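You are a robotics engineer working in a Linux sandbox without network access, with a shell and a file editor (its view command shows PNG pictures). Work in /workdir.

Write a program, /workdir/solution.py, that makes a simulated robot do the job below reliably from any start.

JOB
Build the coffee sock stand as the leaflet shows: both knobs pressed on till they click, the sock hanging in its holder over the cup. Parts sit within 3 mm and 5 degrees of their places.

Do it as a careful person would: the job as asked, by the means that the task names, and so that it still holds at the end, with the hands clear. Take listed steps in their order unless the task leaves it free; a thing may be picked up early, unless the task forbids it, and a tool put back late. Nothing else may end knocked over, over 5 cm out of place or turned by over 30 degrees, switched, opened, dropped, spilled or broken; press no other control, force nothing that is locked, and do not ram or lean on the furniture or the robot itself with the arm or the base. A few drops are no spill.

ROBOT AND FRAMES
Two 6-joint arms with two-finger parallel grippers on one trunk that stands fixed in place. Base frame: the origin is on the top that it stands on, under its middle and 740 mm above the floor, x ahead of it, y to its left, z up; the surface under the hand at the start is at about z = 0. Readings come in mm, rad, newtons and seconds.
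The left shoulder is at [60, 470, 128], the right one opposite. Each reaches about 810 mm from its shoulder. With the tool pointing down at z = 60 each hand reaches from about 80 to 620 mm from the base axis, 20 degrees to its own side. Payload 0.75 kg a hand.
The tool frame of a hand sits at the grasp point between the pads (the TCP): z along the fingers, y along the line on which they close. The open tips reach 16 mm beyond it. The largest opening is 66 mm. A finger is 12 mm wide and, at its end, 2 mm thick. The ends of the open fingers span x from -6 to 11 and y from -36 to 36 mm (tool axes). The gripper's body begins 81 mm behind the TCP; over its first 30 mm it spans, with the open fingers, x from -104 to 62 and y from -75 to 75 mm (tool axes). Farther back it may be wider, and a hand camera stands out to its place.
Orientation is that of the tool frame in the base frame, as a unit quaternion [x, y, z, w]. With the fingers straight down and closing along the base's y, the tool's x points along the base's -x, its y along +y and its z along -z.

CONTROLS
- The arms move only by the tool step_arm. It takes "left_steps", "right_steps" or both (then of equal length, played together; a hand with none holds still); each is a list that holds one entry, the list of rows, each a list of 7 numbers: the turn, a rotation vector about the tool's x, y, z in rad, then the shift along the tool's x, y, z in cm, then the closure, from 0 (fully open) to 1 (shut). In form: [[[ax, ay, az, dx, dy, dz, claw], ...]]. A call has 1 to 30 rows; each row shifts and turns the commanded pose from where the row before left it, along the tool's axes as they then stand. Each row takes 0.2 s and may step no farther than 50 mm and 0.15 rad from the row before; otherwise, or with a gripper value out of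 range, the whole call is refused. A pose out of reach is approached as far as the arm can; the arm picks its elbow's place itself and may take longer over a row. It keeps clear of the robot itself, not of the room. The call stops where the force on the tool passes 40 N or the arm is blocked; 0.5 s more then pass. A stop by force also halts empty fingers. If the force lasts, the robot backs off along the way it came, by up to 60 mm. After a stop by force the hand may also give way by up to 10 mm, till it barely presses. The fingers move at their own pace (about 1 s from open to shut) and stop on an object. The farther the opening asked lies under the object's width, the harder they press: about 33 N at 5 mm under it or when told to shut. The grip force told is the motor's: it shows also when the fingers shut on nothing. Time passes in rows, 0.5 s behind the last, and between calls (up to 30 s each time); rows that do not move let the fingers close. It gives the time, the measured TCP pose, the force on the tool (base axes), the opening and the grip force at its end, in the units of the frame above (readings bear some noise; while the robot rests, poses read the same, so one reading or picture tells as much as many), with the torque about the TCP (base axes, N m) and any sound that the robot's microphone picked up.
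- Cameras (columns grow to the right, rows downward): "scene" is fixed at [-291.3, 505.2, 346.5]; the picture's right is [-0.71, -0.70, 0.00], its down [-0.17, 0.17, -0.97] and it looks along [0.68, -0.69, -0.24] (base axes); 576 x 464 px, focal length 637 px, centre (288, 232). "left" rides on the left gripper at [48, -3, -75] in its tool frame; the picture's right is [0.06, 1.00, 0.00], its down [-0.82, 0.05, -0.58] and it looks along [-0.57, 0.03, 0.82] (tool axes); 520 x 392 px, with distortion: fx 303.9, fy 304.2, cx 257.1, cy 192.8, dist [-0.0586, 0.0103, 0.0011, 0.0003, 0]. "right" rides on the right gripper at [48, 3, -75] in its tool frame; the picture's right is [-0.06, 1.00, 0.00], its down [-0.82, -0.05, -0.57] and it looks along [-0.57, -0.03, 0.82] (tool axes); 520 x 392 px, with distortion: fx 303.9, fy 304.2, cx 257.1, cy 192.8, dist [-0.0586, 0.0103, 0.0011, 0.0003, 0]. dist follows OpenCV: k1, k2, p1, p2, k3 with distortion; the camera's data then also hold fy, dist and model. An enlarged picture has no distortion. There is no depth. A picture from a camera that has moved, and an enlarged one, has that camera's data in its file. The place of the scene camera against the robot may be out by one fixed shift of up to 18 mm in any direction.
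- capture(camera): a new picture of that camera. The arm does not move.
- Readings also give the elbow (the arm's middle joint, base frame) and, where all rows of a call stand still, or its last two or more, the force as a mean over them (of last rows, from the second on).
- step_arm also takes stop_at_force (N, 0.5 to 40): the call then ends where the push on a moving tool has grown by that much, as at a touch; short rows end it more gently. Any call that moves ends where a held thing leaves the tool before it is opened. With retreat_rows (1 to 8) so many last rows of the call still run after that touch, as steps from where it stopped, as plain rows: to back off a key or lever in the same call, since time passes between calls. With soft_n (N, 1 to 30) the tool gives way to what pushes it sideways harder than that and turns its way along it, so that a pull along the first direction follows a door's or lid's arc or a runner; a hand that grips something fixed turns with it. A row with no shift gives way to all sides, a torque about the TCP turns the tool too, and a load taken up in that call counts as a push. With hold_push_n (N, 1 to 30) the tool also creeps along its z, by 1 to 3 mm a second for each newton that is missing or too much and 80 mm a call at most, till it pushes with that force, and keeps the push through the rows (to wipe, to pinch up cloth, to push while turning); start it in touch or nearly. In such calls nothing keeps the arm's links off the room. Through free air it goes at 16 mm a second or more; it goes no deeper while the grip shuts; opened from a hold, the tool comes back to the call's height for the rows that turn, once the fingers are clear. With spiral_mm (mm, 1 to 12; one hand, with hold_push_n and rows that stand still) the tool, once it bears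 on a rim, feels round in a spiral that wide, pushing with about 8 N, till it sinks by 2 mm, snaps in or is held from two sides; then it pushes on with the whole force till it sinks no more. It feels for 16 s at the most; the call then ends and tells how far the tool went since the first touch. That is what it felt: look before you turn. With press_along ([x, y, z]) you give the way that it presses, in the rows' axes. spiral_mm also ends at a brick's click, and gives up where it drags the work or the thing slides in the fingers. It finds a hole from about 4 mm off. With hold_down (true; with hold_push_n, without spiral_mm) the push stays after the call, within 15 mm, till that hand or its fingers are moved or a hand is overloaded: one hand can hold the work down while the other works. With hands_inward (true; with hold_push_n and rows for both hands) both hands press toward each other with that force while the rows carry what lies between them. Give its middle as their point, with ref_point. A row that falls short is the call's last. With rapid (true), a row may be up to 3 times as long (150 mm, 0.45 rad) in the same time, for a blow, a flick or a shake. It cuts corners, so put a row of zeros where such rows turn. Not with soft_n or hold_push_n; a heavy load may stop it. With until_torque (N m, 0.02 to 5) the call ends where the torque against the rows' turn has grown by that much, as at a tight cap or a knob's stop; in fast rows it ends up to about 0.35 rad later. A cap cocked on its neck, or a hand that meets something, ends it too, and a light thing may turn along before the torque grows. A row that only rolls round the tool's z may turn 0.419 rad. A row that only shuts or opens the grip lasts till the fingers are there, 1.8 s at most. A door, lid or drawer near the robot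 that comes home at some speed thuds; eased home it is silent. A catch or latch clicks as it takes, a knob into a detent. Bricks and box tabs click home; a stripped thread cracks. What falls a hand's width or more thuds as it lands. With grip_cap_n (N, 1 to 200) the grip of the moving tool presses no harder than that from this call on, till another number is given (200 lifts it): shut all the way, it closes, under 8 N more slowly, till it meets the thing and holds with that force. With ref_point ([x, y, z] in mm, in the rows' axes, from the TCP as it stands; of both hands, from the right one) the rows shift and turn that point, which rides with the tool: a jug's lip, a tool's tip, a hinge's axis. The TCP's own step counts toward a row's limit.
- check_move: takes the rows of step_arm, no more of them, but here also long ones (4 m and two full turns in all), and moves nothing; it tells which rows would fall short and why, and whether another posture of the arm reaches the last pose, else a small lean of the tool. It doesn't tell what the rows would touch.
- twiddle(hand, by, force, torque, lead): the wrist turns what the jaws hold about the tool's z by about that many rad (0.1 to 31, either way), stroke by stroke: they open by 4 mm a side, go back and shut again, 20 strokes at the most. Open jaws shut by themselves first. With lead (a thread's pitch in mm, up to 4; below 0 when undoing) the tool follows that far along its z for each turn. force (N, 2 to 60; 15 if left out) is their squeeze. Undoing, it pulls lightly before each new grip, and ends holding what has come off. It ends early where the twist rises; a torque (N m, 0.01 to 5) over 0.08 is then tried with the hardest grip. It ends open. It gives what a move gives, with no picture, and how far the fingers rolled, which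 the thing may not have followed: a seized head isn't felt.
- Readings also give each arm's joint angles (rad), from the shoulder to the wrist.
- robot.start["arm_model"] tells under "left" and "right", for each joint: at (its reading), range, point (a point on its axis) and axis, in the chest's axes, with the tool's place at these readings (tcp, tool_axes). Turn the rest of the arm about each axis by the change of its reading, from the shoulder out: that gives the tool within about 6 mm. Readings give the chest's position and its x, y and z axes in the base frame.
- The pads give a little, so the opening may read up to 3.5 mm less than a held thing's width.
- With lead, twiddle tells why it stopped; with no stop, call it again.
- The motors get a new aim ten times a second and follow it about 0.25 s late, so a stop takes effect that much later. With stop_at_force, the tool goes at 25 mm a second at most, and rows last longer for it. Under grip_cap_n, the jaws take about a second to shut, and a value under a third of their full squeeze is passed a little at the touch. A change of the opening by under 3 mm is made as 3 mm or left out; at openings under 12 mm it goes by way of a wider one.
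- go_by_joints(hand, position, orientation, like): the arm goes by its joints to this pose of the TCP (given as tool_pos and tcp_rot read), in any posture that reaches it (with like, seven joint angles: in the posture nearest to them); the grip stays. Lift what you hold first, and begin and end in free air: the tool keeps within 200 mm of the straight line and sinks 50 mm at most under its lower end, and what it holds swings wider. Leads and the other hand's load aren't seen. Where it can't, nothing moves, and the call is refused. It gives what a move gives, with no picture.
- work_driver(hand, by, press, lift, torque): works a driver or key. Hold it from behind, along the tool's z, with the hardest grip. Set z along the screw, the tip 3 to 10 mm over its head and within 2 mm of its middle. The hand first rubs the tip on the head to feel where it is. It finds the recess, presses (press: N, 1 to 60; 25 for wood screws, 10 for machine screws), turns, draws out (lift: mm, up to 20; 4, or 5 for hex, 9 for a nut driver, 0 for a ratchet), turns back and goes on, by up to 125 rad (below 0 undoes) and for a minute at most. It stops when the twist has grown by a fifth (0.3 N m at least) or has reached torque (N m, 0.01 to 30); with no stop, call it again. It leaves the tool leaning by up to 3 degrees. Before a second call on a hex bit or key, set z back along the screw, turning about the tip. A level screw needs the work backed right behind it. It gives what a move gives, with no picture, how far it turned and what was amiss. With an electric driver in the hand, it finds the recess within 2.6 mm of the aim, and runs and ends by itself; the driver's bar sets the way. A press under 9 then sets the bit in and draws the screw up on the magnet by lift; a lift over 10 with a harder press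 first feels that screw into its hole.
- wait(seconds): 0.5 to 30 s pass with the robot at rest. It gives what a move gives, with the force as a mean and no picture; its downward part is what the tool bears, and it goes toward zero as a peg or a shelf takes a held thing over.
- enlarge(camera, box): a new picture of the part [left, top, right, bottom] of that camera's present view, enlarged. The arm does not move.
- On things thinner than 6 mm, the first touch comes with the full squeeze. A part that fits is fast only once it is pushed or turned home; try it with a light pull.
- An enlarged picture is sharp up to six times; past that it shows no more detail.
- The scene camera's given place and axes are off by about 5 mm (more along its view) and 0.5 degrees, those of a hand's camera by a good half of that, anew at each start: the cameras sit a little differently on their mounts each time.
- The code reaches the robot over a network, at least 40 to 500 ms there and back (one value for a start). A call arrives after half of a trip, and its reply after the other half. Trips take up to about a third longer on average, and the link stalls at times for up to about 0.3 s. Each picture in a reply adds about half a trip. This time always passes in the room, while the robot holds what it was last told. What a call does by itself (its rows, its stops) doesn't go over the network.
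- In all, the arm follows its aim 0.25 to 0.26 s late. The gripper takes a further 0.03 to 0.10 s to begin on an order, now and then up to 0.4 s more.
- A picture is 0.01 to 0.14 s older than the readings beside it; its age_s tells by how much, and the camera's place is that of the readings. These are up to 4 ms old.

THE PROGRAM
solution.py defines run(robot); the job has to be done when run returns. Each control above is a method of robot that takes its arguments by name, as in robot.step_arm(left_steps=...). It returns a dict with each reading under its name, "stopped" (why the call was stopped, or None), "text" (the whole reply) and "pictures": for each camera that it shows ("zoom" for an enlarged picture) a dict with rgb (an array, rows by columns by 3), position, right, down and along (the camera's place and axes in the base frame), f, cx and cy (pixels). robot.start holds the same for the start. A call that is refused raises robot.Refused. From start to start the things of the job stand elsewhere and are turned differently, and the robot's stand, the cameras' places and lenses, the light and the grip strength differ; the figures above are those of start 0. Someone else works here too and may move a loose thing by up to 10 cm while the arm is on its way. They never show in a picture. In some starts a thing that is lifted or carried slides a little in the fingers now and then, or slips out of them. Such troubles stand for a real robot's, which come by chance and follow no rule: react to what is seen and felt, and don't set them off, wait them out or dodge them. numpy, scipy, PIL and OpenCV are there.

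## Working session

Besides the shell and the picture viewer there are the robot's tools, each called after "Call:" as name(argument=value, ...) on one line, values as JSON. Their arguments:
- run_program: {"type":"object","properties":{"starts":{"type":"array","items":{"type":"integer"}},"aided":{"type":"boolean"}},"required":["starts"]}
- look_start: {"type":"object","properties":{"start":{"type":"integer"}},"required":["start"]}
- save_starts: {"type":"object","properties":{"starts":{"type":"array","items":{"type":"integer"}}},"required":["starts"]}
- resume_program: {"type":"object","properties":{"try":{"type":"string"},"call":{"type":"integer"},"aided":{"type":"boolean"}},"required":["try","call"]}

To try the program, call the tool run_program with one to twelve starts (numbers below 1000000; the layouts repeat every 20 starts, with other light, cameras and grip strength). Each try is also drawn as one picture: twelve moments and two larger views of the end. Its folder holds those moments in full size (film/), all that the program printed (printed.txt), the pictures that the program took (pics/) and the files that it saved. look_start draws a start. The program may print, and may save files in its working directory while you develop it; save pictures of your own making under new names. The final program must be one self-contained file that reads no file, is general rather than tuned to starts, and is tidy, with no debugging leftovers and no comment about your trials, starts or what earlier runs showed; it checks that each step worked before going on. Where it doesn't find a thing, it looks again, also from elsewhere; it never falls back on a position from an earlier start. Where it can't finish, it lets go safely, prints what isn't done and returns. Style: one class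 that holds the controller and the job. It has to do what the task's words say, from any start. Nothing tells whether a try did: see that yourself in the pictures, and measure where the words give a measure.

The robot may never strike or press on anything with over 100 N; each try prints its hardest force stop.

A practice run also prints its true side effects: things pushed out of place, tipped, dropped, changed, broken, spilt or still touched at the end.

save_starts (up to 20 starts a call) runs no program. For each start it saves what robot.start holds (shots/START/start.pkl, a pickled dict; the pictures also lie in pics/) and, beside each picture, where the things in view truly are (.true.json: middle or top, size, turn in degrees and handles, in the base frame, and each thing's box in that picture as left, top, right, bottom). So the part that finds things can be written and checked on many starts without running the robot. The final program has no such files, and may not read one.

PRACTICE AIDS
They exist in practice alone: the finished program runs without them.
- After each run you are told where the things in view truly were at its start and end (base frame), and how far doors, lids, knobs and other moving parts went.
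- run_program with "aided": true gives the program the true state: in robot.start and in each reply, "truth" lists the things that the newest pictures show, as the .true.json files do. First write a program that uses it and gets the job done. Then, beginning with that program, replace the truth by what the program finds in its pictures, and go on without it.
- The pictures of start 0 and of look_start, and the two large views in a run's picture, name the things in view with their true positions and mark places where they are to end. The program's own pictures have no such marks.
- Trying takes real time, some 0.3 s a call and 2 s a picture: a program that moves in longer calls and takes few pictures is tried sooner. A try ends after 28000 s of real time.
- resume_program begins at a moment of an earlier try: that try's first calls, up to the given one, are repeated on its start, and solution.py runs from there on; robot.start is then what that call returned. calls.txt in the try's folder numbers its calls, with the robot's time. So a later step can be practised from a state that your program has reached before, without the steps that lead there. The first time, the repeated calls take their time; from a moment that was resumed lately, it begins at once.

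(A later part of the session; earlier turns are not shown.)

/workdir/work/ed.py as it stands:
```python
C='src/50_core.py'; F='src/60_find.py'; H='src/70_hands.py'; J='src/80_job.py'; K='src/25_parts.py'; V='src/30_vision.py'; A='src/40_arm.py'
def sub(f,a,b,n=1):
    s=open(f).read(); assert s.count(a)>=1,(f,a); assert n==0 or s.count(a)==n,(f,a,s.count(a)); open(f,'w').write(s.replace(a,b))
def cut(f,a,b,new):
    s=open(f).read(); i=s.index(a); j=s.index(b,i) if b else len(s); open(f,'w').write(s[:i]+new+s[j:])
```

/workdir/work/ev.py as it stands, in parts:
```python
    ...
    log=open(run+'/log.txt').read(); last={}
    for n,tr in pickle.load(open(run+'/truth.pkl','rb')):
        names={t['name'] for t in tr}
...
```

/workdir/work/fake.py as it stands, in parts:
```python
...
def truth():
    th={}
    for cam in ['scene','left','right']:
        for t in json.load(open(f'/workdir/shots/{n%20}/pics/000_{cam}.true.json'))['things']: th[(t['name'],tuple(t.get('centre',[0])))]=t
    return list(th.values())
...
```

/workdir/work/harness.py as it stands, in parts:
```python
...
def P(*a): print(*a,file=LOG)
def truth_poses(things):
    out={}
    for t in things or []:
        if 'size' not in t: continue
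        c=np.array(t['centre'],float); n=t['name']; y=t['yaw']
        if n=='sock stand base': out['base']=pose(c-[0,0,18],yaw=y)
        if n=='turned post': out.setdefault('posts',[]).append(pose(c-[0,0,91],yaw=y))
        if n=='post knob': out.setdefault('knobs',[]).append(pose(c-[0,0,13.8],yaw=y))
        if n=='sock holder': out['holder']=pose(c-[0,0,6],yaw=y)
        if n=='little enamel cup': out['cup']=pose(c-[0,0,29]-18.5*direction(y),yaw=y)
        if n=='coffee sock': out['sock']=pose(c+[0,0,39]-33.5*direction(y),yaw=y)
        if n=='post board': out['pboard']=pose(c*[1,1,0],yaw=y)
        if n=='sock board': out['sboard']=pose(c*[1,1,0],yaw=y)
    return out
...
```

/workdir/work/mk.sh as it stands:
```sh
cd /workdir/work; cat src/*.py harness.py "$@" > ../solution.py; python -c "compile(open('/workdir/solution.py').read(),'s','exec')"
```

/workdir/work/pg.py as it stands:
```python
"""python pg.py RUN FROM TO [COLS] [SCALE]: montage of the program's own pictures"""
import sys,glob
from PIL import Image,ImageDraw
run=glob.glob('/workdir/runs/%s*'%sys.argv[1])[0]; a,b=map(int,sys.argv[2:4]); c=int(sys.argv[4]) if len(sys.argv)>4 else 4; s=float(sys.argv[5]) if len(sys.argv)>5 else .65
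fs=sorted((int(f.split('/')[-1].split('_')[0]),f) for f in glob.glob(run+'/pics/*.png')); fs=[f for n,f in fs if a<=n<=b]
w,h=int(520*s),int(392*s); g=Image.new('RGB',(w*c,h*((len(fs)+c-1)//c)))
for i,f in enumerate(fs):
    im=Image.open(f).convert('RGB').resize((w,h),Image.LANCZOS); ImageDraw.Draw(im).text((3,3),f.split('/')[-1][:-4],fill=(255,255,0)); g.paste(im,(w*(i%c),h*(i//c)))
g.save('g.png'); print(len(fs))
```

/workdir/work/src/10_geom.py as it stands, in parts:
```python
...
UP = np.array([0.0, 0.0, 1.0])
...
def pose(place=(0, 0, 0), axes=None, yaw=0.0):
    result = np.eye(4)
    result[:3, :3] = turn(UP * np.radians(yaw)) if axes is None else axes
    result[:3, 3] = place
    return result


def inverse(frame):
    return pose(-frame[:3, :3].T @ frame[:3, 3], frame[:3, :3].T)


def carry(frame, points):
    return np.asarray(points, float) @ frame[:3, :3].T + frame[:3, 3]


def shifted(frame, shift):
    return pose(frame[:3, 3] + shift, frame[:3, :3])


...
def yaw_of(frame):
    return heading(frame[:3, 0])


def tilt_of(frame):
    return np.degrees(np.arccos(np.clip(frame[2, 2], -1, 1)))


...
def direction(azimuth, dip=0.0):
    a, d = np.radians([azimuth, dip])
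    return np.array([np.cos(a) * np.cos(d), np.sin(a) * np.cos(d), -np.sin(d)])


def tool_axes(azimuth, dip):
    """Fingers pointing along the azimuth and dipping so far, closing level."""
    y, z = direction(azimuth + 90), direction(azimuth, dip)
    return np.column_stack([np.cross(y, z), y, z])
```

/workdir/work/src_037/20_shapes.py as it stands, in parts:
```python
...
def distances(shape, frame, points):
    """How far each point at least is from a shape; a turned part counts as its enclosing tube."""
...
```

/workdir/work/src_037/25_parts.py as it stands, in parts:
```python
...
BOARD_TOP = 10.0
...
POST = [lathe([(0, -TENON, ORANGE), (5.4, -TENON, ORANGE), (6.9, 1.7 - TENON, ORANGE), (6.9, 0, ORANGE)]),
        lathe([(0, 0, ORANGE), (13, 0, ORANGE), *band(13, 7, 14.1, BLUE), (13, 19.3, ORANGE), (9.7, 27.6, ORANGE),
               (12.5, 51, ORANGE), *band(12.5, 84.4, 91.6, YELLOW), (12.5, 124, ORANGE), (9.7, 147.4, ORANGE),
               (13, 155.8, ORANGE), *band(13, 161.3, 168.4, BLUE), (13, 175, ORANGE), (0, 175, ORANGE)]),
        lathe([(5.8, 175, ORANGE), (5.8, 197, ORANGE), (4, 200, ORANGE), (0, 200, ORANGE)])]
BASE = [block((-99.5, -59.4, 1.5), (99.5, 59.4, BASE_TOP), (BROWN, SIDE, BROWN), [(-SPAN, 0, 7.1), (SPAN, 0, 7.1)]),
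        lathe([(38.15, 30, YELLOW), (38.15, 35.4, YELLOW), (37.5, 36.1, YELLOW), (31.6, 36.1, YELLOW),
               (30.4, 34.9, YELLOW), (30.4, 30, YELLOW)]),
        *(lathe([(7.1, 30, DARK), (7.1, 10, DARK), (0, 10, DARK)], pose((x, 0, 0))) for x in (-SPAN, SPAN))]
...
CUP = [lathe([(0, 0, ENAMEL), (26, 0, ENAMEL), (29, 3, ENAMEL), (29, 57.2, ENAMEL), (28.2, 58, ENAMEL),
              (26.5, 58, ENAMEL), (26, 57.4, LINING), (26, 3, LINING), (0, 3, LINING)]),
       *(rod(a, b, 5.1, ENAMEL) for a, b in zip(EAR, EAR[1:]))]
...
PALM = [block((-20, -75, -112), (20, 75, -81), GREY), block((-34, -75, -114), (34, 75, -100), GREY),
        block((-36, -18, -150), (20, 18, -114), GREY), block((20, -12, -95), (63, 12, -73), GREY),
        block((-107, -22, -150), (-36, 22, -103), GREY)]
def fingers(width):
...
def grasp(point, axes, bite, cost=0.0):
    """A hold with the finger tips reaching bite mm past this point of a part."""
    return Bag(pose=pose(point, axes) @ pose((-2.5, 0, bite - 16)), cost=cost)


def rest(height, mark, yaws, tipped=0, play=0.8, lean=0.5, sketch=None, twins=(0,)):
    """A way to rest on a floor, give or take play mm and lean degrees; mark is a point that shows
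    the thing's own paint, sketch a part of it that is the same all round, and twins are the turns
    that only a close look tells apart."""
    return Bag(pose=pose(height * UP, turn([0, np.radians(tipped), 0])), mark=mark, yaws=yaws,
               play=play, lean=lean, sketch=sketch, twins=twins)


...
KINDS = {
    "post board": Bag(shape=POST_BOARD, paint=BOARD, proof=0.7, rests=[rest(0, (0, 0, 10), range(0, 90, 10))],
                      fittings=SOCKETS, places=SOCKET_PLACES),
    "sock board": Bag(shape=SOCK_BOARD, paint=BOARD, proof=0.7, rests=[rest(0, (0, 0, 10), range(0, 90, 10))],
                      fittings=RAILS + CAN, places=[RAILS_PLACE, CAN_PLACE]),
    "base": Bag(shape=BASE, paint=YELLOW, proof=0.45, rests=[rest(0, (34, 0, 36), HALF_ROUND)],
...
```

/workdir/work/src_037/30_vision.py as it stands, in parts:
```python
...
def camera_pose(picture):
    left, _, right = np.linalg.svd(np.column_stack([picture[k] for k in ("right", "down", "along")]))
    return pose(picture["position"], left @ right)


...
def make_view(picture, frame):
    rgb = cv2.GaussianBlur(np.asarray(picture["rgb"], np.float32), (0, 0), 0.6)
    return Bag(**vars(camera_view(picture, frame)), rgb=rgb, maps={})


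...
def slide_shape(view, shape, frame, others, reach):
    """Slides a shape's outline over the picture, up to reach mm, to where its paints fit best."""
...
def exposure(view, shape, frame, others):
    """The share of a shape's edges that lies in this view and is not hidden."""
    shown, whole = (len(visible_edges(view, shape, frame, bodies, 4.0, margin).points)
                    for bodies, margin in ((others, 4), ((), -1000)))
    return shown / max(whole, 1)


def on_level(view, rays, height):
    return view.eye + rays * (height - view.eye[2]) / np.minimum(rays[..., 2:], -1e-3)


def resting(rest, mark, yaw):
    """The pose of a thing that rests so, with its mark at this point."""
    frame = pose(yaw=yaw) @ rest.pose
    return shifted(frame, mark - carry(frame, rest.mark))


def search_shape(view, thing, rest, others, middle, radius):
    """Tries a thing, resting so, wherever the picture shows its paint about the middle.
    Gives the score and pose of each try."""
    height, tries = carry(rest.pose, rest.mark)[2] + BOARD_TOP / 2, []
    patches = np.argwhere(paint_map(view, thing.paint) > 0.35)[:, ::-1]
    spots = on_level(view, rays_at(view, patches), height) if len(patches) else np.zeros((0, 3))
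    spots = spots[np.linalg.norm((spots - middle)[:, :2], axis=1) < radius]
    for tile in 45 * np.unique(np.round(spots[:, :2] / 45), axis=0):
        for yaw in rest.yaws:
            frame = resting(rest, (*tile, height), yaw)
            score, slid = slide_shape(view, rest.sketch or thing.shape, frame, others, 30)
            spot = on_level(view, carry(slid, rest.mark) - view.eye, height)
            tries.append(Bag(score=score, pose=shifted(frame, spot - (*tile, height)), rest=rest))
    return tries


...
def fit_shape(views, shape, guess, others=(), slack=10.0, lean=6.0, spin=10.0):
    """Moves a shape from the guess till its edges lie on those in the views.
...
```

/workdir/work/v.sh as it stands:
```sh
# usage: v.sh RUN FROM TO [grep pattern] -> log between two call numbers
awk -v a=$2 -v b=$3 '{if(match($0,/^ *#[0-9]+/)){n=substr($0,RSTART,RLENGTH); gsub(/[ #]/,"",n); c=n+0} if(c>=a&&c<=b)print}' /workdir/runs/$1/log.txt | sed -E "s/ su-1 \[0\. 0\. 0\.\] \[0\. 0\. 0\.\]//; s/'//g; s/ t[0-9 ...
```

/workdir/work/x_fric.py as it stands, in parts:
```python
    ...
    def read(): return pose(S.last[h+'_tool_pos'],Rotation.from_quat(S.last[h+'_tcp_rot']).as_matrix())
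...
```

View /workdir/work/g.png

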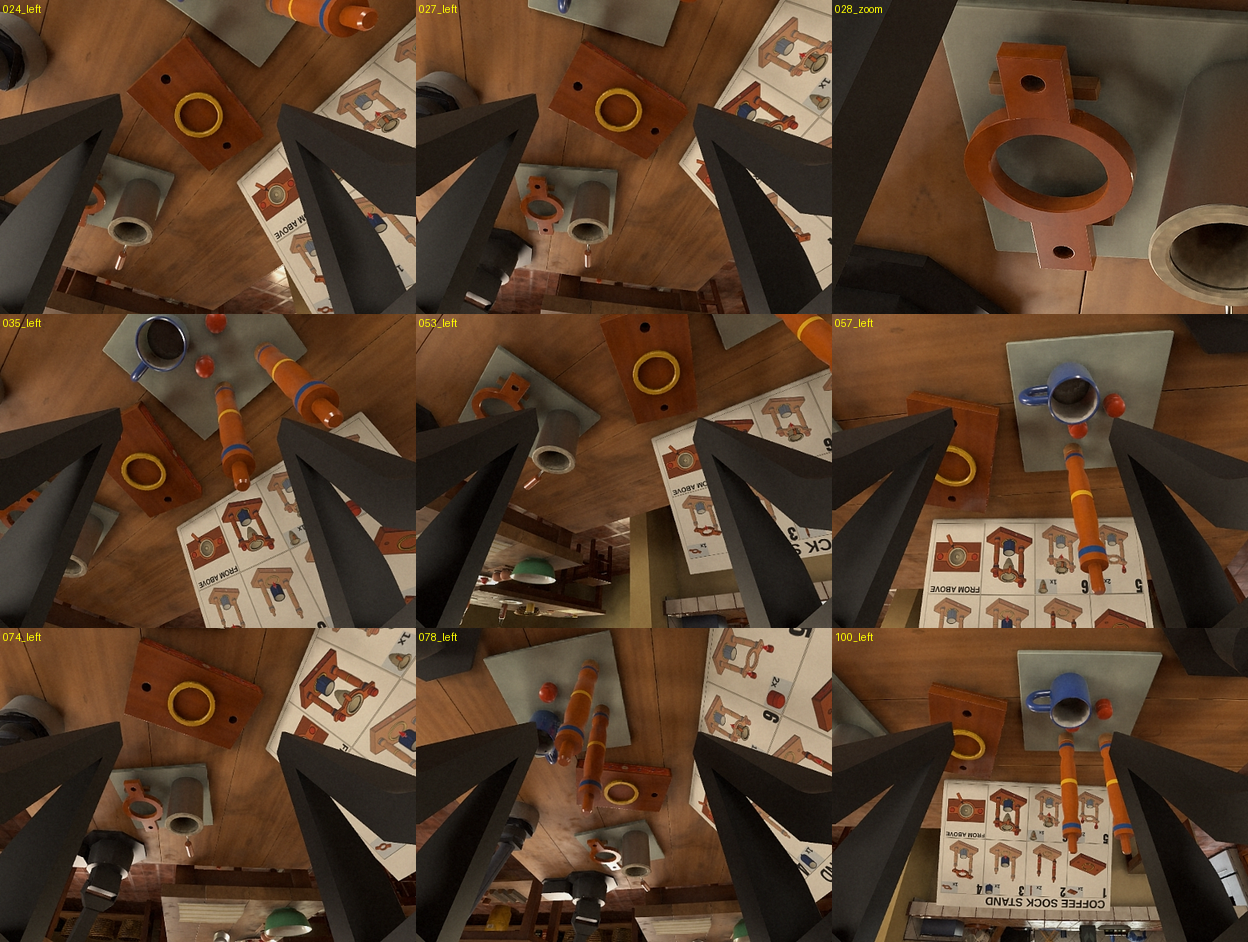

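```bash
cd /workdir/work; cat > t33.py <<'E'
import glob,json,sys,numpy as np
from PIL import Image
exec(''.join(open(f).read() for f in sorted(glob.glob('src/*.py'))))
np.set_printoptions(precision=1,suppress=True)
def load(f):
    d=json.load(open(f+'.json')); d['rgb']=np.array(Image.open(f+'.png').convert('RGB')); return d
if __name__=='__main__':
  for n in ('035_left','078_left','100_left'):
    p=load('/workdir/runs/038_start2133/pics/'+n); 
    if n=='035_left': print({k:v for k,v in p.items() if k!='rgb'})
    view=make_view(p,camera_pose(p)); thing=KINDS['post']; print(n,view.eye)
    tries=search_shape(view,thing,thing.rests[0],[],np.array([300,190,0]),230)
    for t in sorted(tries,key=lambda t:-t.score)[:6]:
        f=fit_shape([view],thing.shape,t.pose,[],8,5,12)
        print('  %.2f'%t.score,t.pose[:3,3],'exp %.2f'%exposure(view,thing.shape,t.pose,[]),'sup %.2f'%f.support,f.pose[:3,3],'tilt %.1f'%tilt_of(f.pose))
E
python t33.py
```

```text
{'position': [189.4, 318.7, 365.2], 'right': [0.725, 0.6882, 0.0279], 'down': [0.5475, -0.6004, 0.5829], 'along': [0.4179, -0.4073, -0.8121], 'f': 303.9, 'cx': 257.1, 'cy': 192.8, 'fy': 304.2, 'dist': [-0.0586, 0.0103, 0.0011, 0.0003, 0], 'model': 'radial', 'age_s': 0.113}
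035_left [189.4 318.7 365.2]
  0.16 [295.  260.8  25. ] exp 1.00 sup 0.72 [293.9 261.1  33.7] tilt 1.9
  0.11 [255.7 147.3  25. ] exp 1.00 sup 0.15 [260.1 149.2  24.9] tilt 1.5
  0.10 [277.3  99.5  25. ] exp 1.00 sup 0.17 [279.2 103.9  25.2] tilt 3.9
  0.10 [266.5 148.   25. ] exp 1.00 sup 0.16 [261.8 142.9  25.6] tilt 4.2
  0.08 [229.2 152.4  25. ] exp 1.00 sup 0.19 [227.5 149.7  22.6] tilt 1.2
  0.08 [268.8 335.8  25. ] exp 1.00 sup 0.13 [277.2 336.7  23.1] tilt 3.2
078_left [370.6 461.  390.7]
  0.21 [290.3 342.4  25. ] exp 1.00 sup 0.72 [292.8 346.3  29.3] tilt 1.2
  0.20 [289.6 270.4  25. ] exp 1.00 sup 0.65 [290.2 270.7  22.4] tilt 1.8
  0.20 [290.8 270.6  25. ] exp 1.00 sup 0.65 [290.2 270.5  21.5] tilt 2.1
  0.13 [283.9 253.5  25. ] exp 1.00 sup 0.30 [286.4 257.8  19.2] tilt 2.8
  0.10 [256.1 202.7  25. ] exp 1.00 sup 0.22 [257.3 203.7  22.6] tilt 0.3
  0.09 [287.6 345.4  25. ] exp 1.00 sup 0.73 [292.8 346.3  29.4] tilt 1.2
100_left [-37.5 212.9 336.2]
  0.41 [311.6 248.4  25. ] exp 1.00 sup 0.83 [299.2 244.7  35.1] tilt 1.7
  0.39 [311.2 245.3  25. ] exp 1.00 sup 0.82 [299.1 244.7  35.1] tilt 1.7
  0.33 [311.2 249.3  25. ] exp 1.00 sup 0.83 [299.1 244.7  35.1] tilt 1.7
  0.31 [311.4 248.8  25. ] exp 1.00 sup 0.83 [299.1 244.7  35.1] tilt 1.7
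  0.29 [315.  325.2  25. ] exp 1.00 sup 0.70 [307.6 320.7  28.4] tilt 1.7
  0.12 [199.2 106.2  25. ] exp 1.00 sup 0.26 [194.5 105.9  40.2] tilt 6.2
```

```bash
cd /workdir/work; cp -r src src_038; cat x_drop.py x_res.py res.sh; cat > x_tmp2.py <<'E'
class Dev(Dev):
    def attempt(s,step,*a):
        if step.__name__=='install' and (a[0] is s.holder or s.cup.missed and s.cup.tries>3): raise KeyError('enough')
        return super().attempt(step,*a)
E
sh mk.sh x_all.py; echo >> ../solution.py; cat x_tmp2.py >> ../solution.py; tail -12 ../solution.py
```

```text
# experiment: the harness opens the fingers once on chosen parts, part way through the carry
_take=StandBuilder.take
DROP={}
def take(self,arm,thing,hold):
    if not DROP:
        rng=np.random.default_rng(int(abs(self.robot.start['left_tool_pos'][0]*10+self.robot.start['right_tool_pos'][2]*1000)))
        DROP.update({n:rng.uniform(*RANGE) for n in NAMES}); DROP['x']=None
    DROP['x']=None
    if thing.name in DROP: DROP['x']=[arm,thing,None]
    _take(self,arm,thing,hold)
StandBuilder.take=take
def step_arm(s,**kw):
    x=DROP.get('x'); key=x and x[0].name+'_steps'; cutat=None
    if x and x[0].load is x[1] and key in kw:
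        if x[2] is None: x[2]=DROP.pop(x[1].name); P('WILL DROP',x[1].name,round(x[2])); print('drop',x[1].name,round(x[2]))
        rows=kw[key][0]
        for i,r in enumerate(rows):
            x[2]-=10*np.linalg.norm(r[3:6])
            if x[2]<0: cutat=i; break
        if cutat is not None:
            rows=([list(r) for r in rows]+[[0.]*7]*3)[:min(30,cutat+3)]
            rows=rows[:cutat]+[[*r[:6],float(1-(x[0].width+7)/66)] for r in rows[cutat:]]
            s.r.step_arm(**{key:[rows]}); s.n+=1
            kw={key:[[[0.,0,0,0,0,0,1]]*5]}; DROP['x']=None
    r=s.r.step_arm(**kw); s.n+=1
    if r.get('truth'): s.truth=r['truth']; s.all.append((s.n,r['truth']))
    if cutat is not None:
        a=x[0]; T=chain(a,a.aim).tool
        for q in rows: T=T@pose(np.array(q[3:6])*10,turn(q[:3]))
        # bring the commanded pose to the measured one, as a stop does
        read=a.zero+a.sense*np.array(r[a.name+'_joint angles'])[JOINTS]
        if not r['stopped']: r=s.r.step_arm(**{key:[rows_through([T,chain(a,read).tool],1.0)]}); s.n+=1
        r=dict(r,stopped='the held thing left the tool')
    return r
Spy.step_arm=step_arm
def run(robot):
    s=Dev.__new__(Dev); s.kept=[]; s.sent=[]; s.robot=Spy(robot)
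    vars(s).update(pickle.load(open(STATE,'rb')))
    s.robot.n=CALL; s.heard=''
    for t in s.things:
        rest=getattr(t,'rest',None); vars(t).update(vars(KINDS[t.name])); t.skin=skin(t.shape); t.tries=0
    s.steps=s.leaflet()
    for t,seat in s.steps:
        if t.seat: t.seat=seat
    s.note(robot.start); s.survey=Bag; s.stand_back=id
    del_survey=Dev.save
    def save(tag,n):
        d={k:v for k,v in vars(s).items() if k not in('robot','kept','sent','fit','reply','views','survey','save','stand_back')}
        pickle.dump(d,open('state_%s.pkl'%tag,'wb')); P('=== SAVED',n,'call',s.robot.n)
    s.save=save
    try: s.build()
    except KeyError as e: P(traceback.format_exc()); print('KeyError',e)
    except Exception: P(traceback.format_exc()); print(traceback.format_exc()[-400:])
    s.finish()
# usage: res.sh RUN CALL
cd /workdir/work
echo "STATE='/workdir/runs/$1/state_$2.pkl'; CALL=$2" > x_tmp.py
sh mk.sh x_tmp.py ${3:-x_res.py}
        pickle.dump(s.sent,open('sent.pkl','wb')); pickle.dump(getattr(s,'views',[]),open('views.pkl','wb'))
        if s.keep: pickle.dump(s.kept,open('kept.pkl','wb'))
def run(robot):
    s=Dev(robot)
    try: s.build()
    except Exception: P(traceback.format_exc()); print(traceback.format_exc()[-150:])
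    s.finish()

class Dev(Dev):
    def attempt(s,step,*a):
        if step.__name__=='install' and (a[0] is s.holder or s.cup.missed and s.cup.tries>3): raise KeyError('enough')
        return super().attempt(step,*a)
```

Call:
run_program(starts=[2234,2068], aided=true)

```text
start 2234: the program ran to its end; ended at 775 s after 454 calls; force stops 0; side effects: none; picture: runs/039_start2234/film.png
truly, at the start (base frame, mm): sock stand base middle [337.0, -99.0, 18.0], turned 142.0 degrees; turned post middle [354.0, 182.0, 121.0], turned -94.0 degrees; turned post middle [350.0, 107.0, 121.0], turned -94.0 degrees; sock holder middle [252.0, -343.0, 26.0], turned -91.0 degrees; coffee sock middle [368.0, -334.0, 71.0], turned -92.0 degrees; little enamel cup middle [274.0, 113.0, 39.0], turned -125.0 degrees; post knob middle [230.0, 200.0, 24.0], turned -94.0 degrees; post knob middle [288.0, 196.0, 24.0], turned -94.0 degrees; post board middle [291.0, 131.0, 15.0], turned -94.0 degrees; sock board middle [307.0, -344.0, 55.0], turned -91.0 degrees; sock stand leaflet middle [635.0, 0.0, 133.0], turned -79.0 degrees
truly, at the end (base frame, mm): sock stand base middle [233.0, -104.0, 18.0], turned -161.0 degrees; turned post middle [162.0, -128.0, 121.0], turned -133.0 degrees; turned post middle [304.0, -80.0, 121.0], turned -159.0 degrees; sock holder middle [252.0, -343.0, 26.0], turned -91.0 degrees; coffee sock middle [368.0, -334.0, 71.0], turned -92.0 degrees; little enamel cup middle [246.0, -117.0, 59.0], turned -46.0 degrees; post knob middle [230.0, 200.0, 24.0], turned -94.0 degrees; post knob middle [288.0, 196.0, 24.0], turned -94.0 degrees; sock board middle [307.0, -344.0, 55.0], turned -91.0 degrees; post board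 middle [291.0, 131.0, 15.0], turned -94.0 degrees
Error('enough')
                                                                                          ^^^^^^^^^^^^^^^^^^^^^^^^
KeyError: 'enough'

Not done: holder, sock, knob, knob not in place.

start 2068: the program ran to its end; ended at 426 s after 315 calls; force stops 0; side effects: none; picture: runs/039_start2068/film.png
truly, at the start (base frame, mm): sock stand base middle [278.0, -46.0, 18.0], turned 58.0 degrees; turned post middle [350.0, 245.0, 121.0], turned -90.0 degrees; turned post middle [350.0, 170.0, 121.0], turned -90.0 degrees; sock holder middle [244.0, -289.0, 26.0], turned -90.0 degrees; coffee sock middle [359.0, -278.0, 71.0], turned -90.0 degrees; little enamel cup middle [262.0, 168.0, 39.0], turned 105.0 degrees; post knob middle [225.0, 255.0, 24.0], turned -90.0 degrees; post knob middle [283.0, 255.0, 24.0], turned -90.0 degrees; post board middle [290.0, 190.0, 15.0], turned -90.0 degrees; sock board middle [299.0, -289.0, 55.0], turned -90.0 degrees; sock stand leaflet middle [630.0, -11.0, 133.0], turned -91.0 degrees
truly, at the end (base frame, mm): sock stand base middle [243.0, -48.0, 18.0], turned 18.0 degrees; turned post middle [172.0, -72.0, 121.0], turned -135.0 degrees; turned post middle [314.0, -24.0, 121.0], turned -150.0 degrees; sock holder middle [244.0, -289.0, 26.0], turned -90.0 degrees; coffee sock middle [359.0, -278.0, 71.0], turned -90.0 degrees; little enamel cup middle [256.0, -62.0, 59.0], turned -46.0 degrees; post knob middle [225.0, 255.0, 24.0], turned -90.0 degrees; post knob middle [283.0, 255.0, 24.0], turned -90.0 degrees; sock board middle [299.0, -289.0, 55.0], turned -90.0 degrees; post board middle [290.0, 190.0, 15.0], turned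 -90.0 degrees
Error('enough')
                                                                                          ^^^^^^^^^^^^^^^^^^^^^^^^
KeyError: 'enough'

Not done: holder, sock, knob, knob not in place.
```

```bash
cd /workdir/work; cat > t34.py <<'E'
from t33 import *
run='/workdir/runs/038_start2234/pics/'
fs=sorted((int(f.split('/')[-1].split('_')[0]),f[:-4]) for f in glob.glob(run+'*.png'))
B=pose((233,-106,0),yaw=19); posts=lambda b:[(POST,b@pose((x,0,30))) for x in(-75,75)]
for n,f in fs:
    if n<330: continue
    p=load(f); v=make_view(p,camera_pose(p))
    d=np.linalg.norm(v.eye-(233,-106,45))
    if d<170: print('%d.'%n,end=' '); continue
    g=slide_shape(v,BASE,B,[],30)[1]
    for sl in (8,4): b=fit_shape([v],BASE,g,posts(g)+[(CUP,g@pose((0,0,30),yaw=-65))],sl,5,8); g=b.pose
    c=fit_shape([v],CUP,g@pose((0,0,30),yaw=-65),posts(g),4,1,6); o=inverse(g)@c.pose; e=carry(inverse(g),v.eye); m=o[:3,3]+29*o[:3,2]; m=m+(m-e)*(59-m[2])/(m-e)[2]
    if b.support>.55 and c.support>.62 and abs(o[2,3]-30)<5: print('%d%s(%.1f,%.1f|z%.1f y%.1f)'%(n,'L' if v.eye[1]>-106 else 'R',m[0],m[1],o[2,3]-30,yaw_of(o)+65),end=' ' if v.eye[1]<-106 else '\n',flush=True)
E
timeout 550 python t34.py
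```

```text
432. 436. 438. 478R(3.0,0.6|z0.5 y-0.6) 481R(2.0,3.3|z0.1 y-0.6) 487L(2.7,0.1|z0.6 y-1.1)
492. 494. 502. 505. 509. 511. 533R(-2.6,4.5|z-1.2 y0.5) 541R(1.0,1.4|z-0.7 y1.0) 542R(-0.4,4.4|z-1.0 y0.4) 550R(1.5,1.4|z0.4 y1.0) 553R(0.5,4.0|z0.1 y0.9) 559L(1.3,0.8|z1.1 y0.6)
563. 565. 575. 578. 582. 584. 605R(-1.1,-0.6|z1.3 y1.2) 616R(2.4,-0.1|z-0.5 y1.4) 623R(3.1,-0.0|z0.5 y1.7) 626R(2.1,2.8|z0.2 y1.6) 632L(2.9,-0.6|z0.6 y1.4)
637. 639. 648. 651. 655. 657. 675R(-1.6,4.2|z-1.0 y-0.8) 684R(2.5,-0.3|z-0.9 y-0.3) 692R(3.0,-0.2|z0.7 y-0.3) 695R(1.9,2.5|z0.2 y-0.4) 701L(2.8,-0.9|z0.6 y-0.7)
706. 708. 717. 720. 724. 726. 745R(-0.5,2.9|z-0.7 y-0.6) 754R(0.9,3.7|z1.2 y-0.9) 755R(1.0,3.2|z-1.4 y-1.4) 762R(3.0,-0.1|z0.5 y-0.8) 765R(2.0,2.7|z0.4 y-0.9) 771L(2.8,-0.7|z0.3 y-1.2)
776. 778. 788. 791. 795. 797. 817R(-1.3,4.4|z0.9 y-0.6) 827R(2.4,0.6|z-1.0 y-0.6) 828R(2.4,0.6|z-0.9 y-0.6) 835R(3.0,0.5|z0.6 y-0.5) 838R(2.0,3.3|z0.3 y-0.6) 844L(2.8,-0.1|z0.7 y-1.1)
848. 850. 862. 865. 869. 871. 893R(-2.4,3.5|z-0.3 y1.2) 900R(0.4,1.9|z-0.8 y2.0) 901R(-1.2,4.8|z-1.8 y1.3) 909R(1.1,2.0|z0.6 y1.9) 912R(-0.1,4.6|z0.1 y1.8) 918L(0.7,1.3|z0.7 y1.6)
922L(0.7,1.3|z0.5 y-3.1)
924. 932. 935. 939. 941. 979R(2.3,-0.3|z-0.5 y2.5) 987R(2.9,-0.4|z0.4 y2.6) 990R(1.9,2.6|z0.6 y-3.5) 996L(2.7,-0.9|z0.8 y2.3)
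1001. 1003. 1012. 1015. 1019. 1021. 1036R(-1.0,4.3|z-0.9 y-0.8) 1044R(1.8,1.6|z-1.2 y-1.1) 1045R(0.9,3.7|z-1.1 y-1.6) 1052R(2.6,1.6|z-2.5 y-1.5) 1056R(2.0,3.2|z0.4 y-1.0) 1062L(2.8,-0.3|z0.8 y-1.2)
1066L(2.6,-1.2|z0.8 y0.7)
1068. 1076. 1079. 1083. 1085. 1100R(-2.1,1.0|z0.7 y0.1) 1109R(2.3,0.1|z-0.1 y-1.6) 1110R(2.2,0.2|z-0.1 y-1.5) 1117R(2.7,0.0|z0.6 y1.5) 1120R(1.7,2.9|z0.2 y1.4) 1126L(2.5,-0.4|z0.5 y1.0)
1132. 1141. 1144. 1148. 1150. 1168R(-0.9,0.0|z1.1 y1.8) 1177R(2.4,0.4|z-0.3 y2.0) 1184R(3.0,0.4|z0.5 y2.3) 1187R(2.0,3.2|z0.3 y-1.5) 1193L(2.8,-0.1|z0.3 y2.0)
1197. 1199. 1207. 1210. 1214. 1216. 1253R(2.9,0.8|z0.5 y0.3) 1256R(2.0,3.7|z0.5 y0.2) 1262L(2.7,0.4|z0.6 y0.0)
1266L(2.7,0.1|z0.5 y-1.7)
1268. 1276. 1279. 1283. 1286. 1316R(2.5,1.5|z0.5 y1.7) 1319R(1.6,4.3|z0.3 y1.6) 1325L(2.4,-0.1|z-0.1 y1.4)
1331. 1339. 1342. 1346. 1348. 1372R(-0.5,0.9|z0.8 y0.9) 1380R(2.4,0.4|z-0.8 y-1.1) 
```

```bash
cd /workdir/work; awk '/SAVED 3/{f=1} f' ../runs/039_start2234/log.txt | grep "PLAN\|SAVED\|MISFIT" | uniq | cut -c1-140; n=$(grep "SAVED 3" ../runs/039_start2234/log.txt | sed -n 2p | awk '{print $5}'); W=150 sh v.sh 039_start2234 $((n-27)) $((n-3)) "." | grep -v MISFIT
```

```text
=== SAVED 3 call 382
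MISFIT cup {'beside': 236.7, 'over': -19.9, 'lean': 0.2, 'spin': 78.2} [ 52.  230.9 -19.9]
PLAN cup left cost 2.4 az -165 dip 55 [-0.7 -1.   1.5 -0.5  1.5  2.3] az -86 dip 55 [-1.3 -0.9  1.2 -0.2  0.6  0.4] 0.8s
MISFIT cup {'beside': 1.5, 'over': 1.1, 'lean': 1.1, 'spin': 0.3} [-1.5  0.3  1.1]
MISFIT cup {'beside': 0.6, 'over': 0.4, 'lean': 0.3, 'spin': 0.2} [-0.1  0.5  0.4]
=== SAVED 3 call 440
MISFIT cup {'beside': 0.4, 'over': 0.6, 'lean': 0.4, 'spin': 0.2} [-0.1  0.4  0.6]
MISFIT cup {'beside': 1.4, 'over': 1.2, 'lean': 0.9, 'spin': 0.2} [-0.7  1.2  1.2]
 #414 r 19 travel [285.9 -195. 204.6] lag [2 15 1 1 -1 4] F [1 -1 4] w 65.9 
#415 R base ok s0.67 n173 sl8 su1 [0.1 -0.4 -0.4] [1. 0.3 0.1] -> (235.3 -109.0 -0.2) y-161.4 t0.3 T(233 -104 18 -161 0)
#415 R cup ok s0.77 n213 sl3 su0 [0. -0.1 0.1] [-0. 0. -0.2] -> (236.8 -107.0 53.2) y-45.9 t0.4 T(247 -115 82 -46 1)
 #416 l 3 settle [210. -110.9 115. ] lag [-3 12 -10 -12 1 -2] F [-3 6 1] w 4.4 
 #417 l 4 sink [210. -111.4 112.4] lag [-3 14 -10 -10 4 -2] F [-2 4 0] w 4.4 
 #418 l 4 sink [209.8 -111.3 108.3] lag [-3 14 -10 -9 4 -4] F [-2 8 0] w 4.4 
 #419 l 2 settle [208.5 -109.6 105.5] lag [-3 11 -9 -7 3 2] F [-3 10 -2] w 4.4 
 #420 l 2 settle [210.4 -110.8 106.4] lag [-3 11 -9 -5 1 -7] F [0 3 0] w 4.4 
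 #421 l 3 settle [210.4 -110.9 106.4] lag [-3 11 -9 -5 1 -12] F [-2 6 0] w 4.4 
 #422 l 4 sink [210.9 -111.4 103.4] lag [-3 11 -9 -6 6 -6] F [-1 6 0] w 4.4 
#423 R cup ok s0.74 n202 sl5 su1 [-0.1 -0.2 0. ] [0.4 0.1 0.6] -> (236.8 -110.8 42.8) y-45.2 t0.5 T(248 -119 71 -45 1)
 #424 l 3 settle [209.4 -109.5 102.4] lag [-3 11 -9 -13 7 3] F [-3 7 -1] w 4.4 
 #425 l 4 sink [209.2 -109.8 99.8] lag [-3 13 -9 -10 9 0] F [0 1 1] w 4.4 
 #426 l 4 sink [208.8 -110. 97. ] lag [-3 15 -9 -6 10 -6] F [0 2 1] w 4.4 
 #427 l 4 sink [208.7 -109.8 91.6] lag [-3 12 -9 -6 10 -6] F [-2 5 0] w 4.4 
#428 R cup ok s0.73 n195 sl6 su0 [-0.3 0.2 0.1] [-0.4 -0.4 0.3] -> (234.0 -108.6 30.9) y-46.7 t1.1 T(245 -117 60 -46 0)
 #429 l 3 relax [208.9 -109.7 91.7] lag [-2 9 -5 -7 3 -5] F [-1 4 -1] w 4.4 
 #430 l 7 set_width [209.9 -109.5 91.7] lag [-4 9 -5 -5 3 -9] F [0 2 1] w 16.4 
 #431 l 3 rise [209.6 -110. 92. ] lag [-4 -17 -5 -1 5 -10] F [1 -8 -1] w 16.4 
 #432 l 3 rise [209.3 -109.6 91.7] lag [-4 -26 -5 -1 2 -10] F [0 0 -3] w 16.4 
 #433 l 3 rise [209.9 -110.9 96.6] lag [-4 -27 -5 0 9 -16] F [3 -10 -1] w 16.4 
 #434 l 7 glide [210.4 -75.5 144.8] lag [-1 -28 5 -2 4 -4] F [4 -10 -1] w 16.4 
#435 R base ok s0.58 n143 sl3 su1 [-0.1 -0.3 -0.3] [-0. -0.4 0.1] -> (235.3 -109.0 -0.2) y-161.4 t0.3 T(233 -104 18 -161 0)
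#436 R cup ok s0.73 n217 sl8 su0 [0.3 0.3 -0.2] [-0.3 0.8 0.1] -> (235.4 -108.6 30.1) y-46.6 t0.3 T(246 -117 59 -46 0)
```

```bash
cd /workdir/work; cat > t35.py <<'E'
from t33 import *
import re
rows=[]
for run in sorted(glob.glob('/workdir/runs/%s*'%sys.argv[1])):
    try: L=open(run+'/log.txt').read().split('\n')
    except Exception: continue
    plan=pre=rel=None
    for l in L:
        m=re.match(r'PLAN cup (\w+).*az (-?\d+) dip (\d+) \[[^\]]*\] [\d.]+s',l)
        if m: plan=m.groups(); rel=None
        m=re.match(r'#\d+ \w cup ok.*-> \(([-\d. ]+)\) y[-\d.]+ t([\d.]+)',l)
        if m:
            p=np.array(m[1].split(),float)
            if rel is not None and pre[2]>25:
                az=float(plan[1]); y=direction(az+90); inward=y*np.sign((pre-rel)@y); d=p-pre
                tip=rel+16*direction(az,float(plan[2]))
                rows.append((int(plan[2]),round(float(pre[2]+58-tip[2]),1),round(float((tip-pre)@direction(az)),1),round(float(d@inward),1),round(float(d@direction(az)),1),plan[0][0],int(az),run[-3:]))
            if rel is not None: plan=None
            rel=None; pre=p
        m=re.match(r'  #\d+ t\d+ (\w) \d+ relax \[([-\d. ]+)\].* w ([\d.]+)',l)
        if m and plan and m[1]==plan[0][0] and 3<float(m[3])<6: cand=np.array(m[2].split(),float); armed=True; continue
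        if plan and 'set_width' in l and re.search(r'w 1[56]\.',l) and globals().get('armed'): rel=cand
        armed=False
print('dip depth ahead shift_in shift_fwd')
for r in sorted(rows): print(*r)
pts=np.array([(r*np.cos(a),r*np.sin(a),58) for r in(26,27.5,29) for a in np.radians(np.arange(0,360,1))])
for dip in (48,55,62,70):
    out=[]
    for bite in (5,8,11,14,17):
        g=grasp(27.5*direction(180)+56*UP,tool_axes(270,dip),bite).pose
        out.append('b%d:'%bite+'/'.join('%.1f'%distances(fingers(w),g,pts).min() for w in(4.8,10,16)))
    print(dip,*out)
E
python t35.py '03[4-9]' | column -c 200
```

```text
bash: column: command not found
Exception ignored on flushing sys.stdout:
BrokenPipeError: [Errno 32] Broken pipe
```

```bash
cd /workdir/work; python t35.py '03[4-9]' | paste -d'|' - - - -
```

```text
dip depth ahead shift_in shift_fwd|48 5.8 8.9 0.8 -0.6 r 124 145|48 6.3 11.6 0.0 -0.1 r 125 157|48 6.5 10.1 0.7 -0.2 r 125 157
48 7.9 9.9 -0.1 -0.2 r 124 108|48 8.3 12.6 -0.1 0.9 r 92 149|48 8.4 10.9 -0.2 0.4 r 95 145|48 9.3 9.1 0.5 -0.5 r 123 130
48 52.1 20.1 -2.2 -2.1 l -95 157|55 8.1 12.2 0.5 0.8 l -58 149|55 8.4 9.9 0.5 -0.7 l -86 148|55 9.0 10.2 0.3 0.0 l -87 152
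55 9.1 10.4 0.6 1.6 l -58 149|55 9.2 8.8 0.4 -1.2 l -93 155|55 9.2 10.3 -0.0 0.2 l -86 156|55 9.3 10.5 0.2 -0.1 l -56 151
55 9.3 10.7 -0.7 -0.3 l -58 149|55 9.4 9.5 -0.0 -0.5 l -93 155|55 9.5 8.5 0.0 0.0 l -58 149|55 9.5 10.7 0.5 0.5 l -86 162
55 9.6 8.5 0.2 -0.3 l -88 150|55 9.6 10.3 -0.3 0.7 l -55 171|55 9.6 10.9 1.8 -0.2 l -86 145|55 9.7 7.9 -0.9 -0.1 l -55 157
55 9.7 9.7 0.3 1.3 l -88 154|55 9.7 12.5 0.8 -0.1 l -56 108|55 9.8 12.2 0.3 -0.2 l -86 144|55 9.9 9.4 0.4 -0.5 l -57 068
55 10.0 10.8 0.6 0.6 l -82 164|55 10.1 9.9 0.9 0.1 l -86 163|55 10.3 8.5 1.4 0.1 l -86 234|55 10.3 10.8 0.0 -0.1 l -87 142
55 10.4 11.8 -0.1 0.2 l -58 149|55 10.5 8.9 -0.6 0.0 l -94 154|55 10.6 10.0 -0.3 0.6 l -89 153|55 10.8 9.8 0.4 -0.1 l -87 130
55 10.8 10.5 0.6 1.5 l -87 146|55 10.9 9.6 1.1 0.4 l -53 158|55 11.0 8.9 -0.6 0.8 l -62 140|55 11.1 9.5 1.2 0.9 l -86 152
55 11.1 10.4 0.0 0.5 l -90 147|55 11.2 8.8 -0.2 1.0 l -87 161|55 11.3 4.8 0.3 0.2 l -89 159|55 11.3 8.8 -1.4 -0.0 l -56 160
55 11.5 11.1 -0.4 0.5 l -87 141|48 b5:-1.2/0.2/1.6 b8:-1.2/0.0/1.4 b11:-1.3/-0.1/1.2 b14:-1.4/-0.3/0.9 b17:-1.5/-0.5/0.6|55 b5:-0.7/0.9/2.5 b8:-0.7/0.8/2.4 b11:-0.8/0.7/2.2 b14:-0.8/0.6/1.9 b17:-0.9/0.4/1.8|62 b5:-0.4/1.4/3.1 b8:-0.3/1.3/2.9 b11:-0.4/1.2/2.8 b14:-0.4/1.1/2.8 b17:-0.4/1.1/2.6
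70 b5:-0.2/1.6/3.6 b8:-0.0/1.7/3.5 b11:0.0/1.7/3.4 b14:0.0/1.6/3.4 b17:-0.0/1.6/3.2|||
```

```bash
cd /workdir/work; python pg.py 038_start2234 778 828 4 0.7
```

```text
12
```

View /workdir/work/g.png

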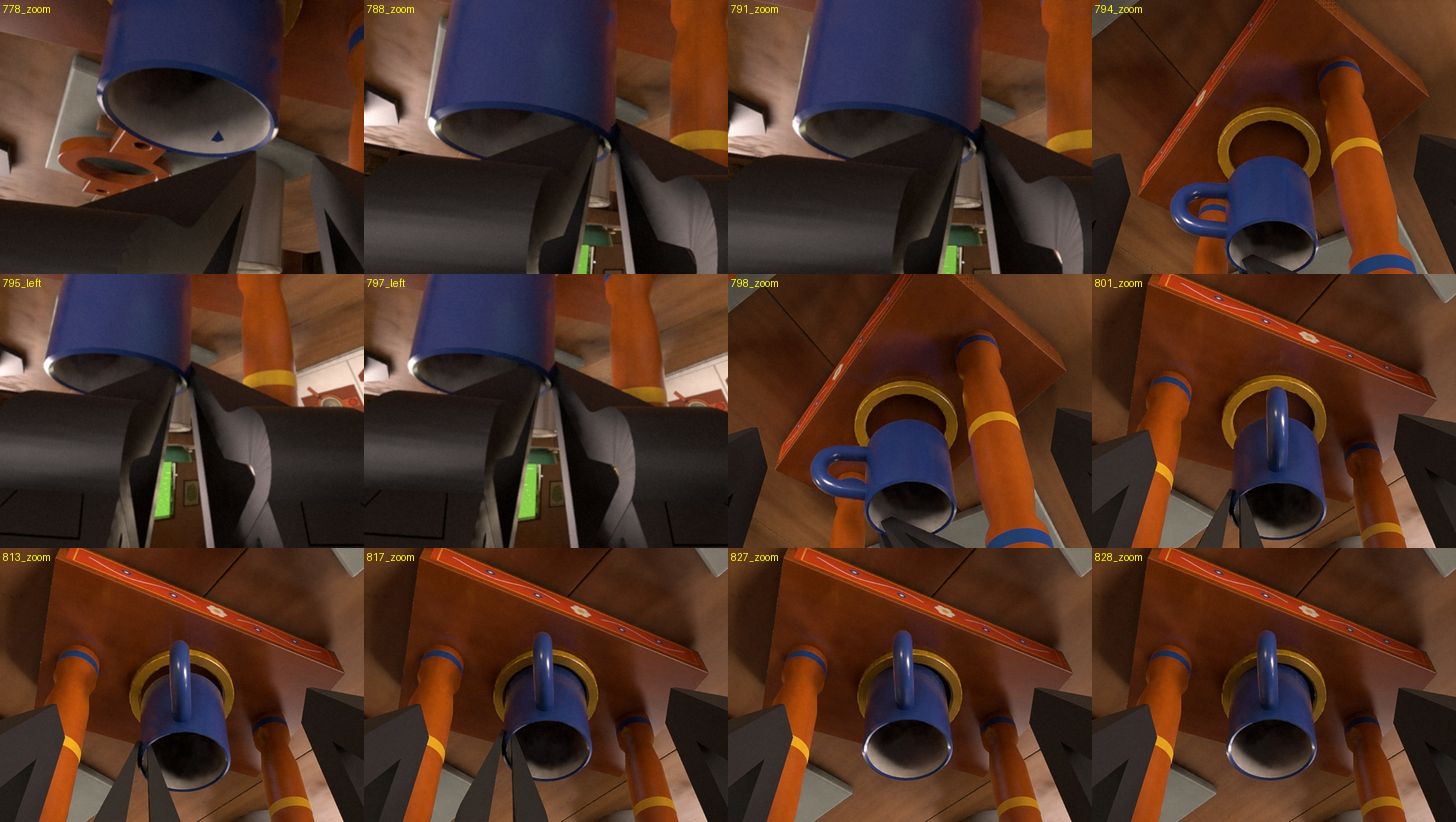

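```bash
cd /workdir/work; grep -n "\.opening\|\.near\|thing\.width\|\.hold\b\|, hold)" src/*.py harness.py fake.py | cut -c1-170; python - <<'E'
from ed import *
# search from the patch itself
sub(V,'''    for tile in 45 * np.unique(np.round(spots[:, :2] / 45), axis=0):
        for yaw in rest.yaws:
            frame = resting(rest, (*tile, height), yaw)
            score, slid = slide_shape(view, rest.sketch or thing.shape, frame, others, 30)
            spot = on_level(view, carry(slid, rest.mark) - view.eye, height)
            tries.append(Bag(score=score, pose=shifted(frame, spot - (*tile, height)), rest=rest))
    return tries
''','''
    def slide(spot, yaw, reach):
        score, slid = slide_shape(view, rest.sketch or thing.shape, resting(rest, spot, yaw), others, reach)
        spot = on_level(view, carry(slid, rest.mark) - view.eye, height)
        return Bag(score=score, pose=resting(rest, spot, yaw), rest=rest, spot=spot, yaw=yaw)

    tiles = np.round(spots[:, :2] / 45)
    tries = [slide(spots[np.all(tiles == tile, 1)].mean(0), yaw, 30)
             for tile in np.unique(tiles, axis=0) for yaw in rest.yaws]
    return [slide(each.spot, each.yaw, 12) for each in sorted(tries, key=lambda each: -each.score)[:30]]
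''')
sub(V,"height, tries = carry(rest.pose, rest.mark)[2] + BOARD_TOP / 2, []","height = carry(rest.pose, rest.mark)[2] + BOARD_TOP / 2")
sub(V,"Gives the score and pose of each try.","Gives the score and pose of the best tries, each slid once more as it looks from where it has got to.")
E
cat > t36.py <<'E'
"""old against new search on saved survey views: best score of a right candidate, best of a wrong one"""
from t33 import *
import pickle,time
old={}; exec(''.join(open(f).read() for f in sorted(glob.glob('src_038/*.py'))),old)
H={'np':np,'pose':pose,'direction':direction}; s=open('harness.py').read(); exec(s[s.index('def truth_poses'):s.index('def fmt')],H)
KEY={'post':'posts','knob':'knobs','post board':'pboard','sock board':'sboard'}
out={}
for run in sorted(glob.glob('/workdir/runs/%s*'%sys.argv[1])):
    T=H['truth_poses'](pickle.load(open(run+'/truth.pkl','rb'))[0][1])
    for v in pickle.load(open(run+'/views.pkl','rb')):
        if v['n']>60: continue
        view=make_view(v['pic'],v['cam']); others=[(PALM+fingers(v['width'][v['arm']]),v['tool'][v['arm']])]
        for name in sys.argv[2].split(','):
            k=KINDS[name]; t=T.get(KEY.get(name,name)); 
            if t is None: continue
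            al=t if isinstance(t,list) else [t]; r=k.rests[0]
            ts=[x for x in al if exposure(view,r.sketch or k.shape,x,others)>0.85 and np.linalg.norm(x[:3,3]-view.eye)<560]
            if not ts: continue
            row=[]
            for f in (old['search_shape'],search_shape):
                tr=sorted(f(view,k,r,others,ts[0][:3,3],140),key=lambda e:-e.score)[:6]
                for e in tr: e.ok=min(np.linalg.norm((e.pose-x)[:2,3]) for x in al)<38 and fit_shape([view],r.sketch or k.shape,e.pose,others,8,5,8).support>0.5
                row.append([[max([e.score for e in tr if e.ok and np.linalg.norm((e.pose-x)[:2,3])<38]+[0]),max([e.score for e in tr if not e.ok]+[0])] for x in ts])
            out.setdefault(name,[]).extend(np.hstack(row))
np.set_printoptions(precision=2)
for name,r in out.items():
    r=np.array(r); print(name,len(r),'found old %.2f new %.2f'%((r[:,0]>.14).mean(),(r[:,2]>.14).mean()),'p10 old/new',np.percentile(r[:,[0,2]],10,axis=0),'median',np.median(r,0))
E
export OMP_NUM_THREADS=1; (timeout 560 python t36.py '03[67]' post,cup,knob,sock > f1.txt 2>&1 &); timeout 560 python t36.py '037' "base,holder,post board,sock board"; sleep 5; cat f1.txt
```

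```text
src/70_hands.py:7:        gaps = self.gaps(arm, path, thing.opening, but=[thing, self.other(arm)])
src/70_hands.py:55:    def take(self, arm, thing, hold):
src/70_hands.py:58:        self.set_width(arm, thing.opening)
src/70_hands.py:65:        self.glide(arm, thing.pose @ hold @ pose((0, 0, -thing.near - 3)))
src/70_hands.py:69:        self.settle(arm, thing.pose @ hold @ pose((0, 0, -thing.near)), 2.0)
src/70_hands.py:90:        return arm.width > 2.5 and abs(arm.width - thing.width) < 4.5
src/70_hands.py:118:        self.set_width(arm, thing.opening)
src/70_hands.py:199:            self.set_width(arm, knob.opening)
src/80_job.py:133:            self.take(first.arm, thing, first.hold)
src/80_job.py:136:            self.take(plan.arm, thing, plan.hold)
src/80_job.py:197:        self.take(plan.arm, base, plan.hold)
src/80_job.py:200:                self.glide(plan.arm, shifted(stop, base.lift * UP) @ plan.hold, 12)
harness.py:82:            P('PLAN',thing.name,p.arm.name,'cost %.1f'%p.cost,d(a[0]@p.hold),arm_angles(p.arm,a[0]@p.hold),d(p.goal@p.hold),arm_angles(p.arm,p.goal@p.hold),
base 46 found old 1.00 new 1.00 p10 old/new [0.34 0.36] median [0.4  0.29 0.41 0.29]
post board 20 found old 1.00 new 0.95 p10 old/new [0.28 0.29] median [0.38 0.25 0.51 0.28]
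holder 16 found old 1.00 new 1.00 p10 old/new [0.34 0.35] median [0.42 0.   0.41 0.  ]
sock board 15 found old 1.00 new 1.00 p10 old/new [0.25 0.31] median [0.39 0.26 0.47 0.26]
post 105 found old 0.93 new 0.98 p10 old/new [0.23 0.32] median [0.37 0.   0.43 0.  ]
cup 78 found old 0.99 new 1.00 p10 old/new [0.23 0.28] median [0.31 0.1  0.35 0.09]
knob 107 found old 0.92 new 0.94 p10 old/new [0.26 0.26] median [0.39 0.09 0.38 0.  ]
sock 53 found old 0.98 new 0.98 p10 old/new [0.3  0.26] median [0.36 0.17 0.37 0.  ]
```

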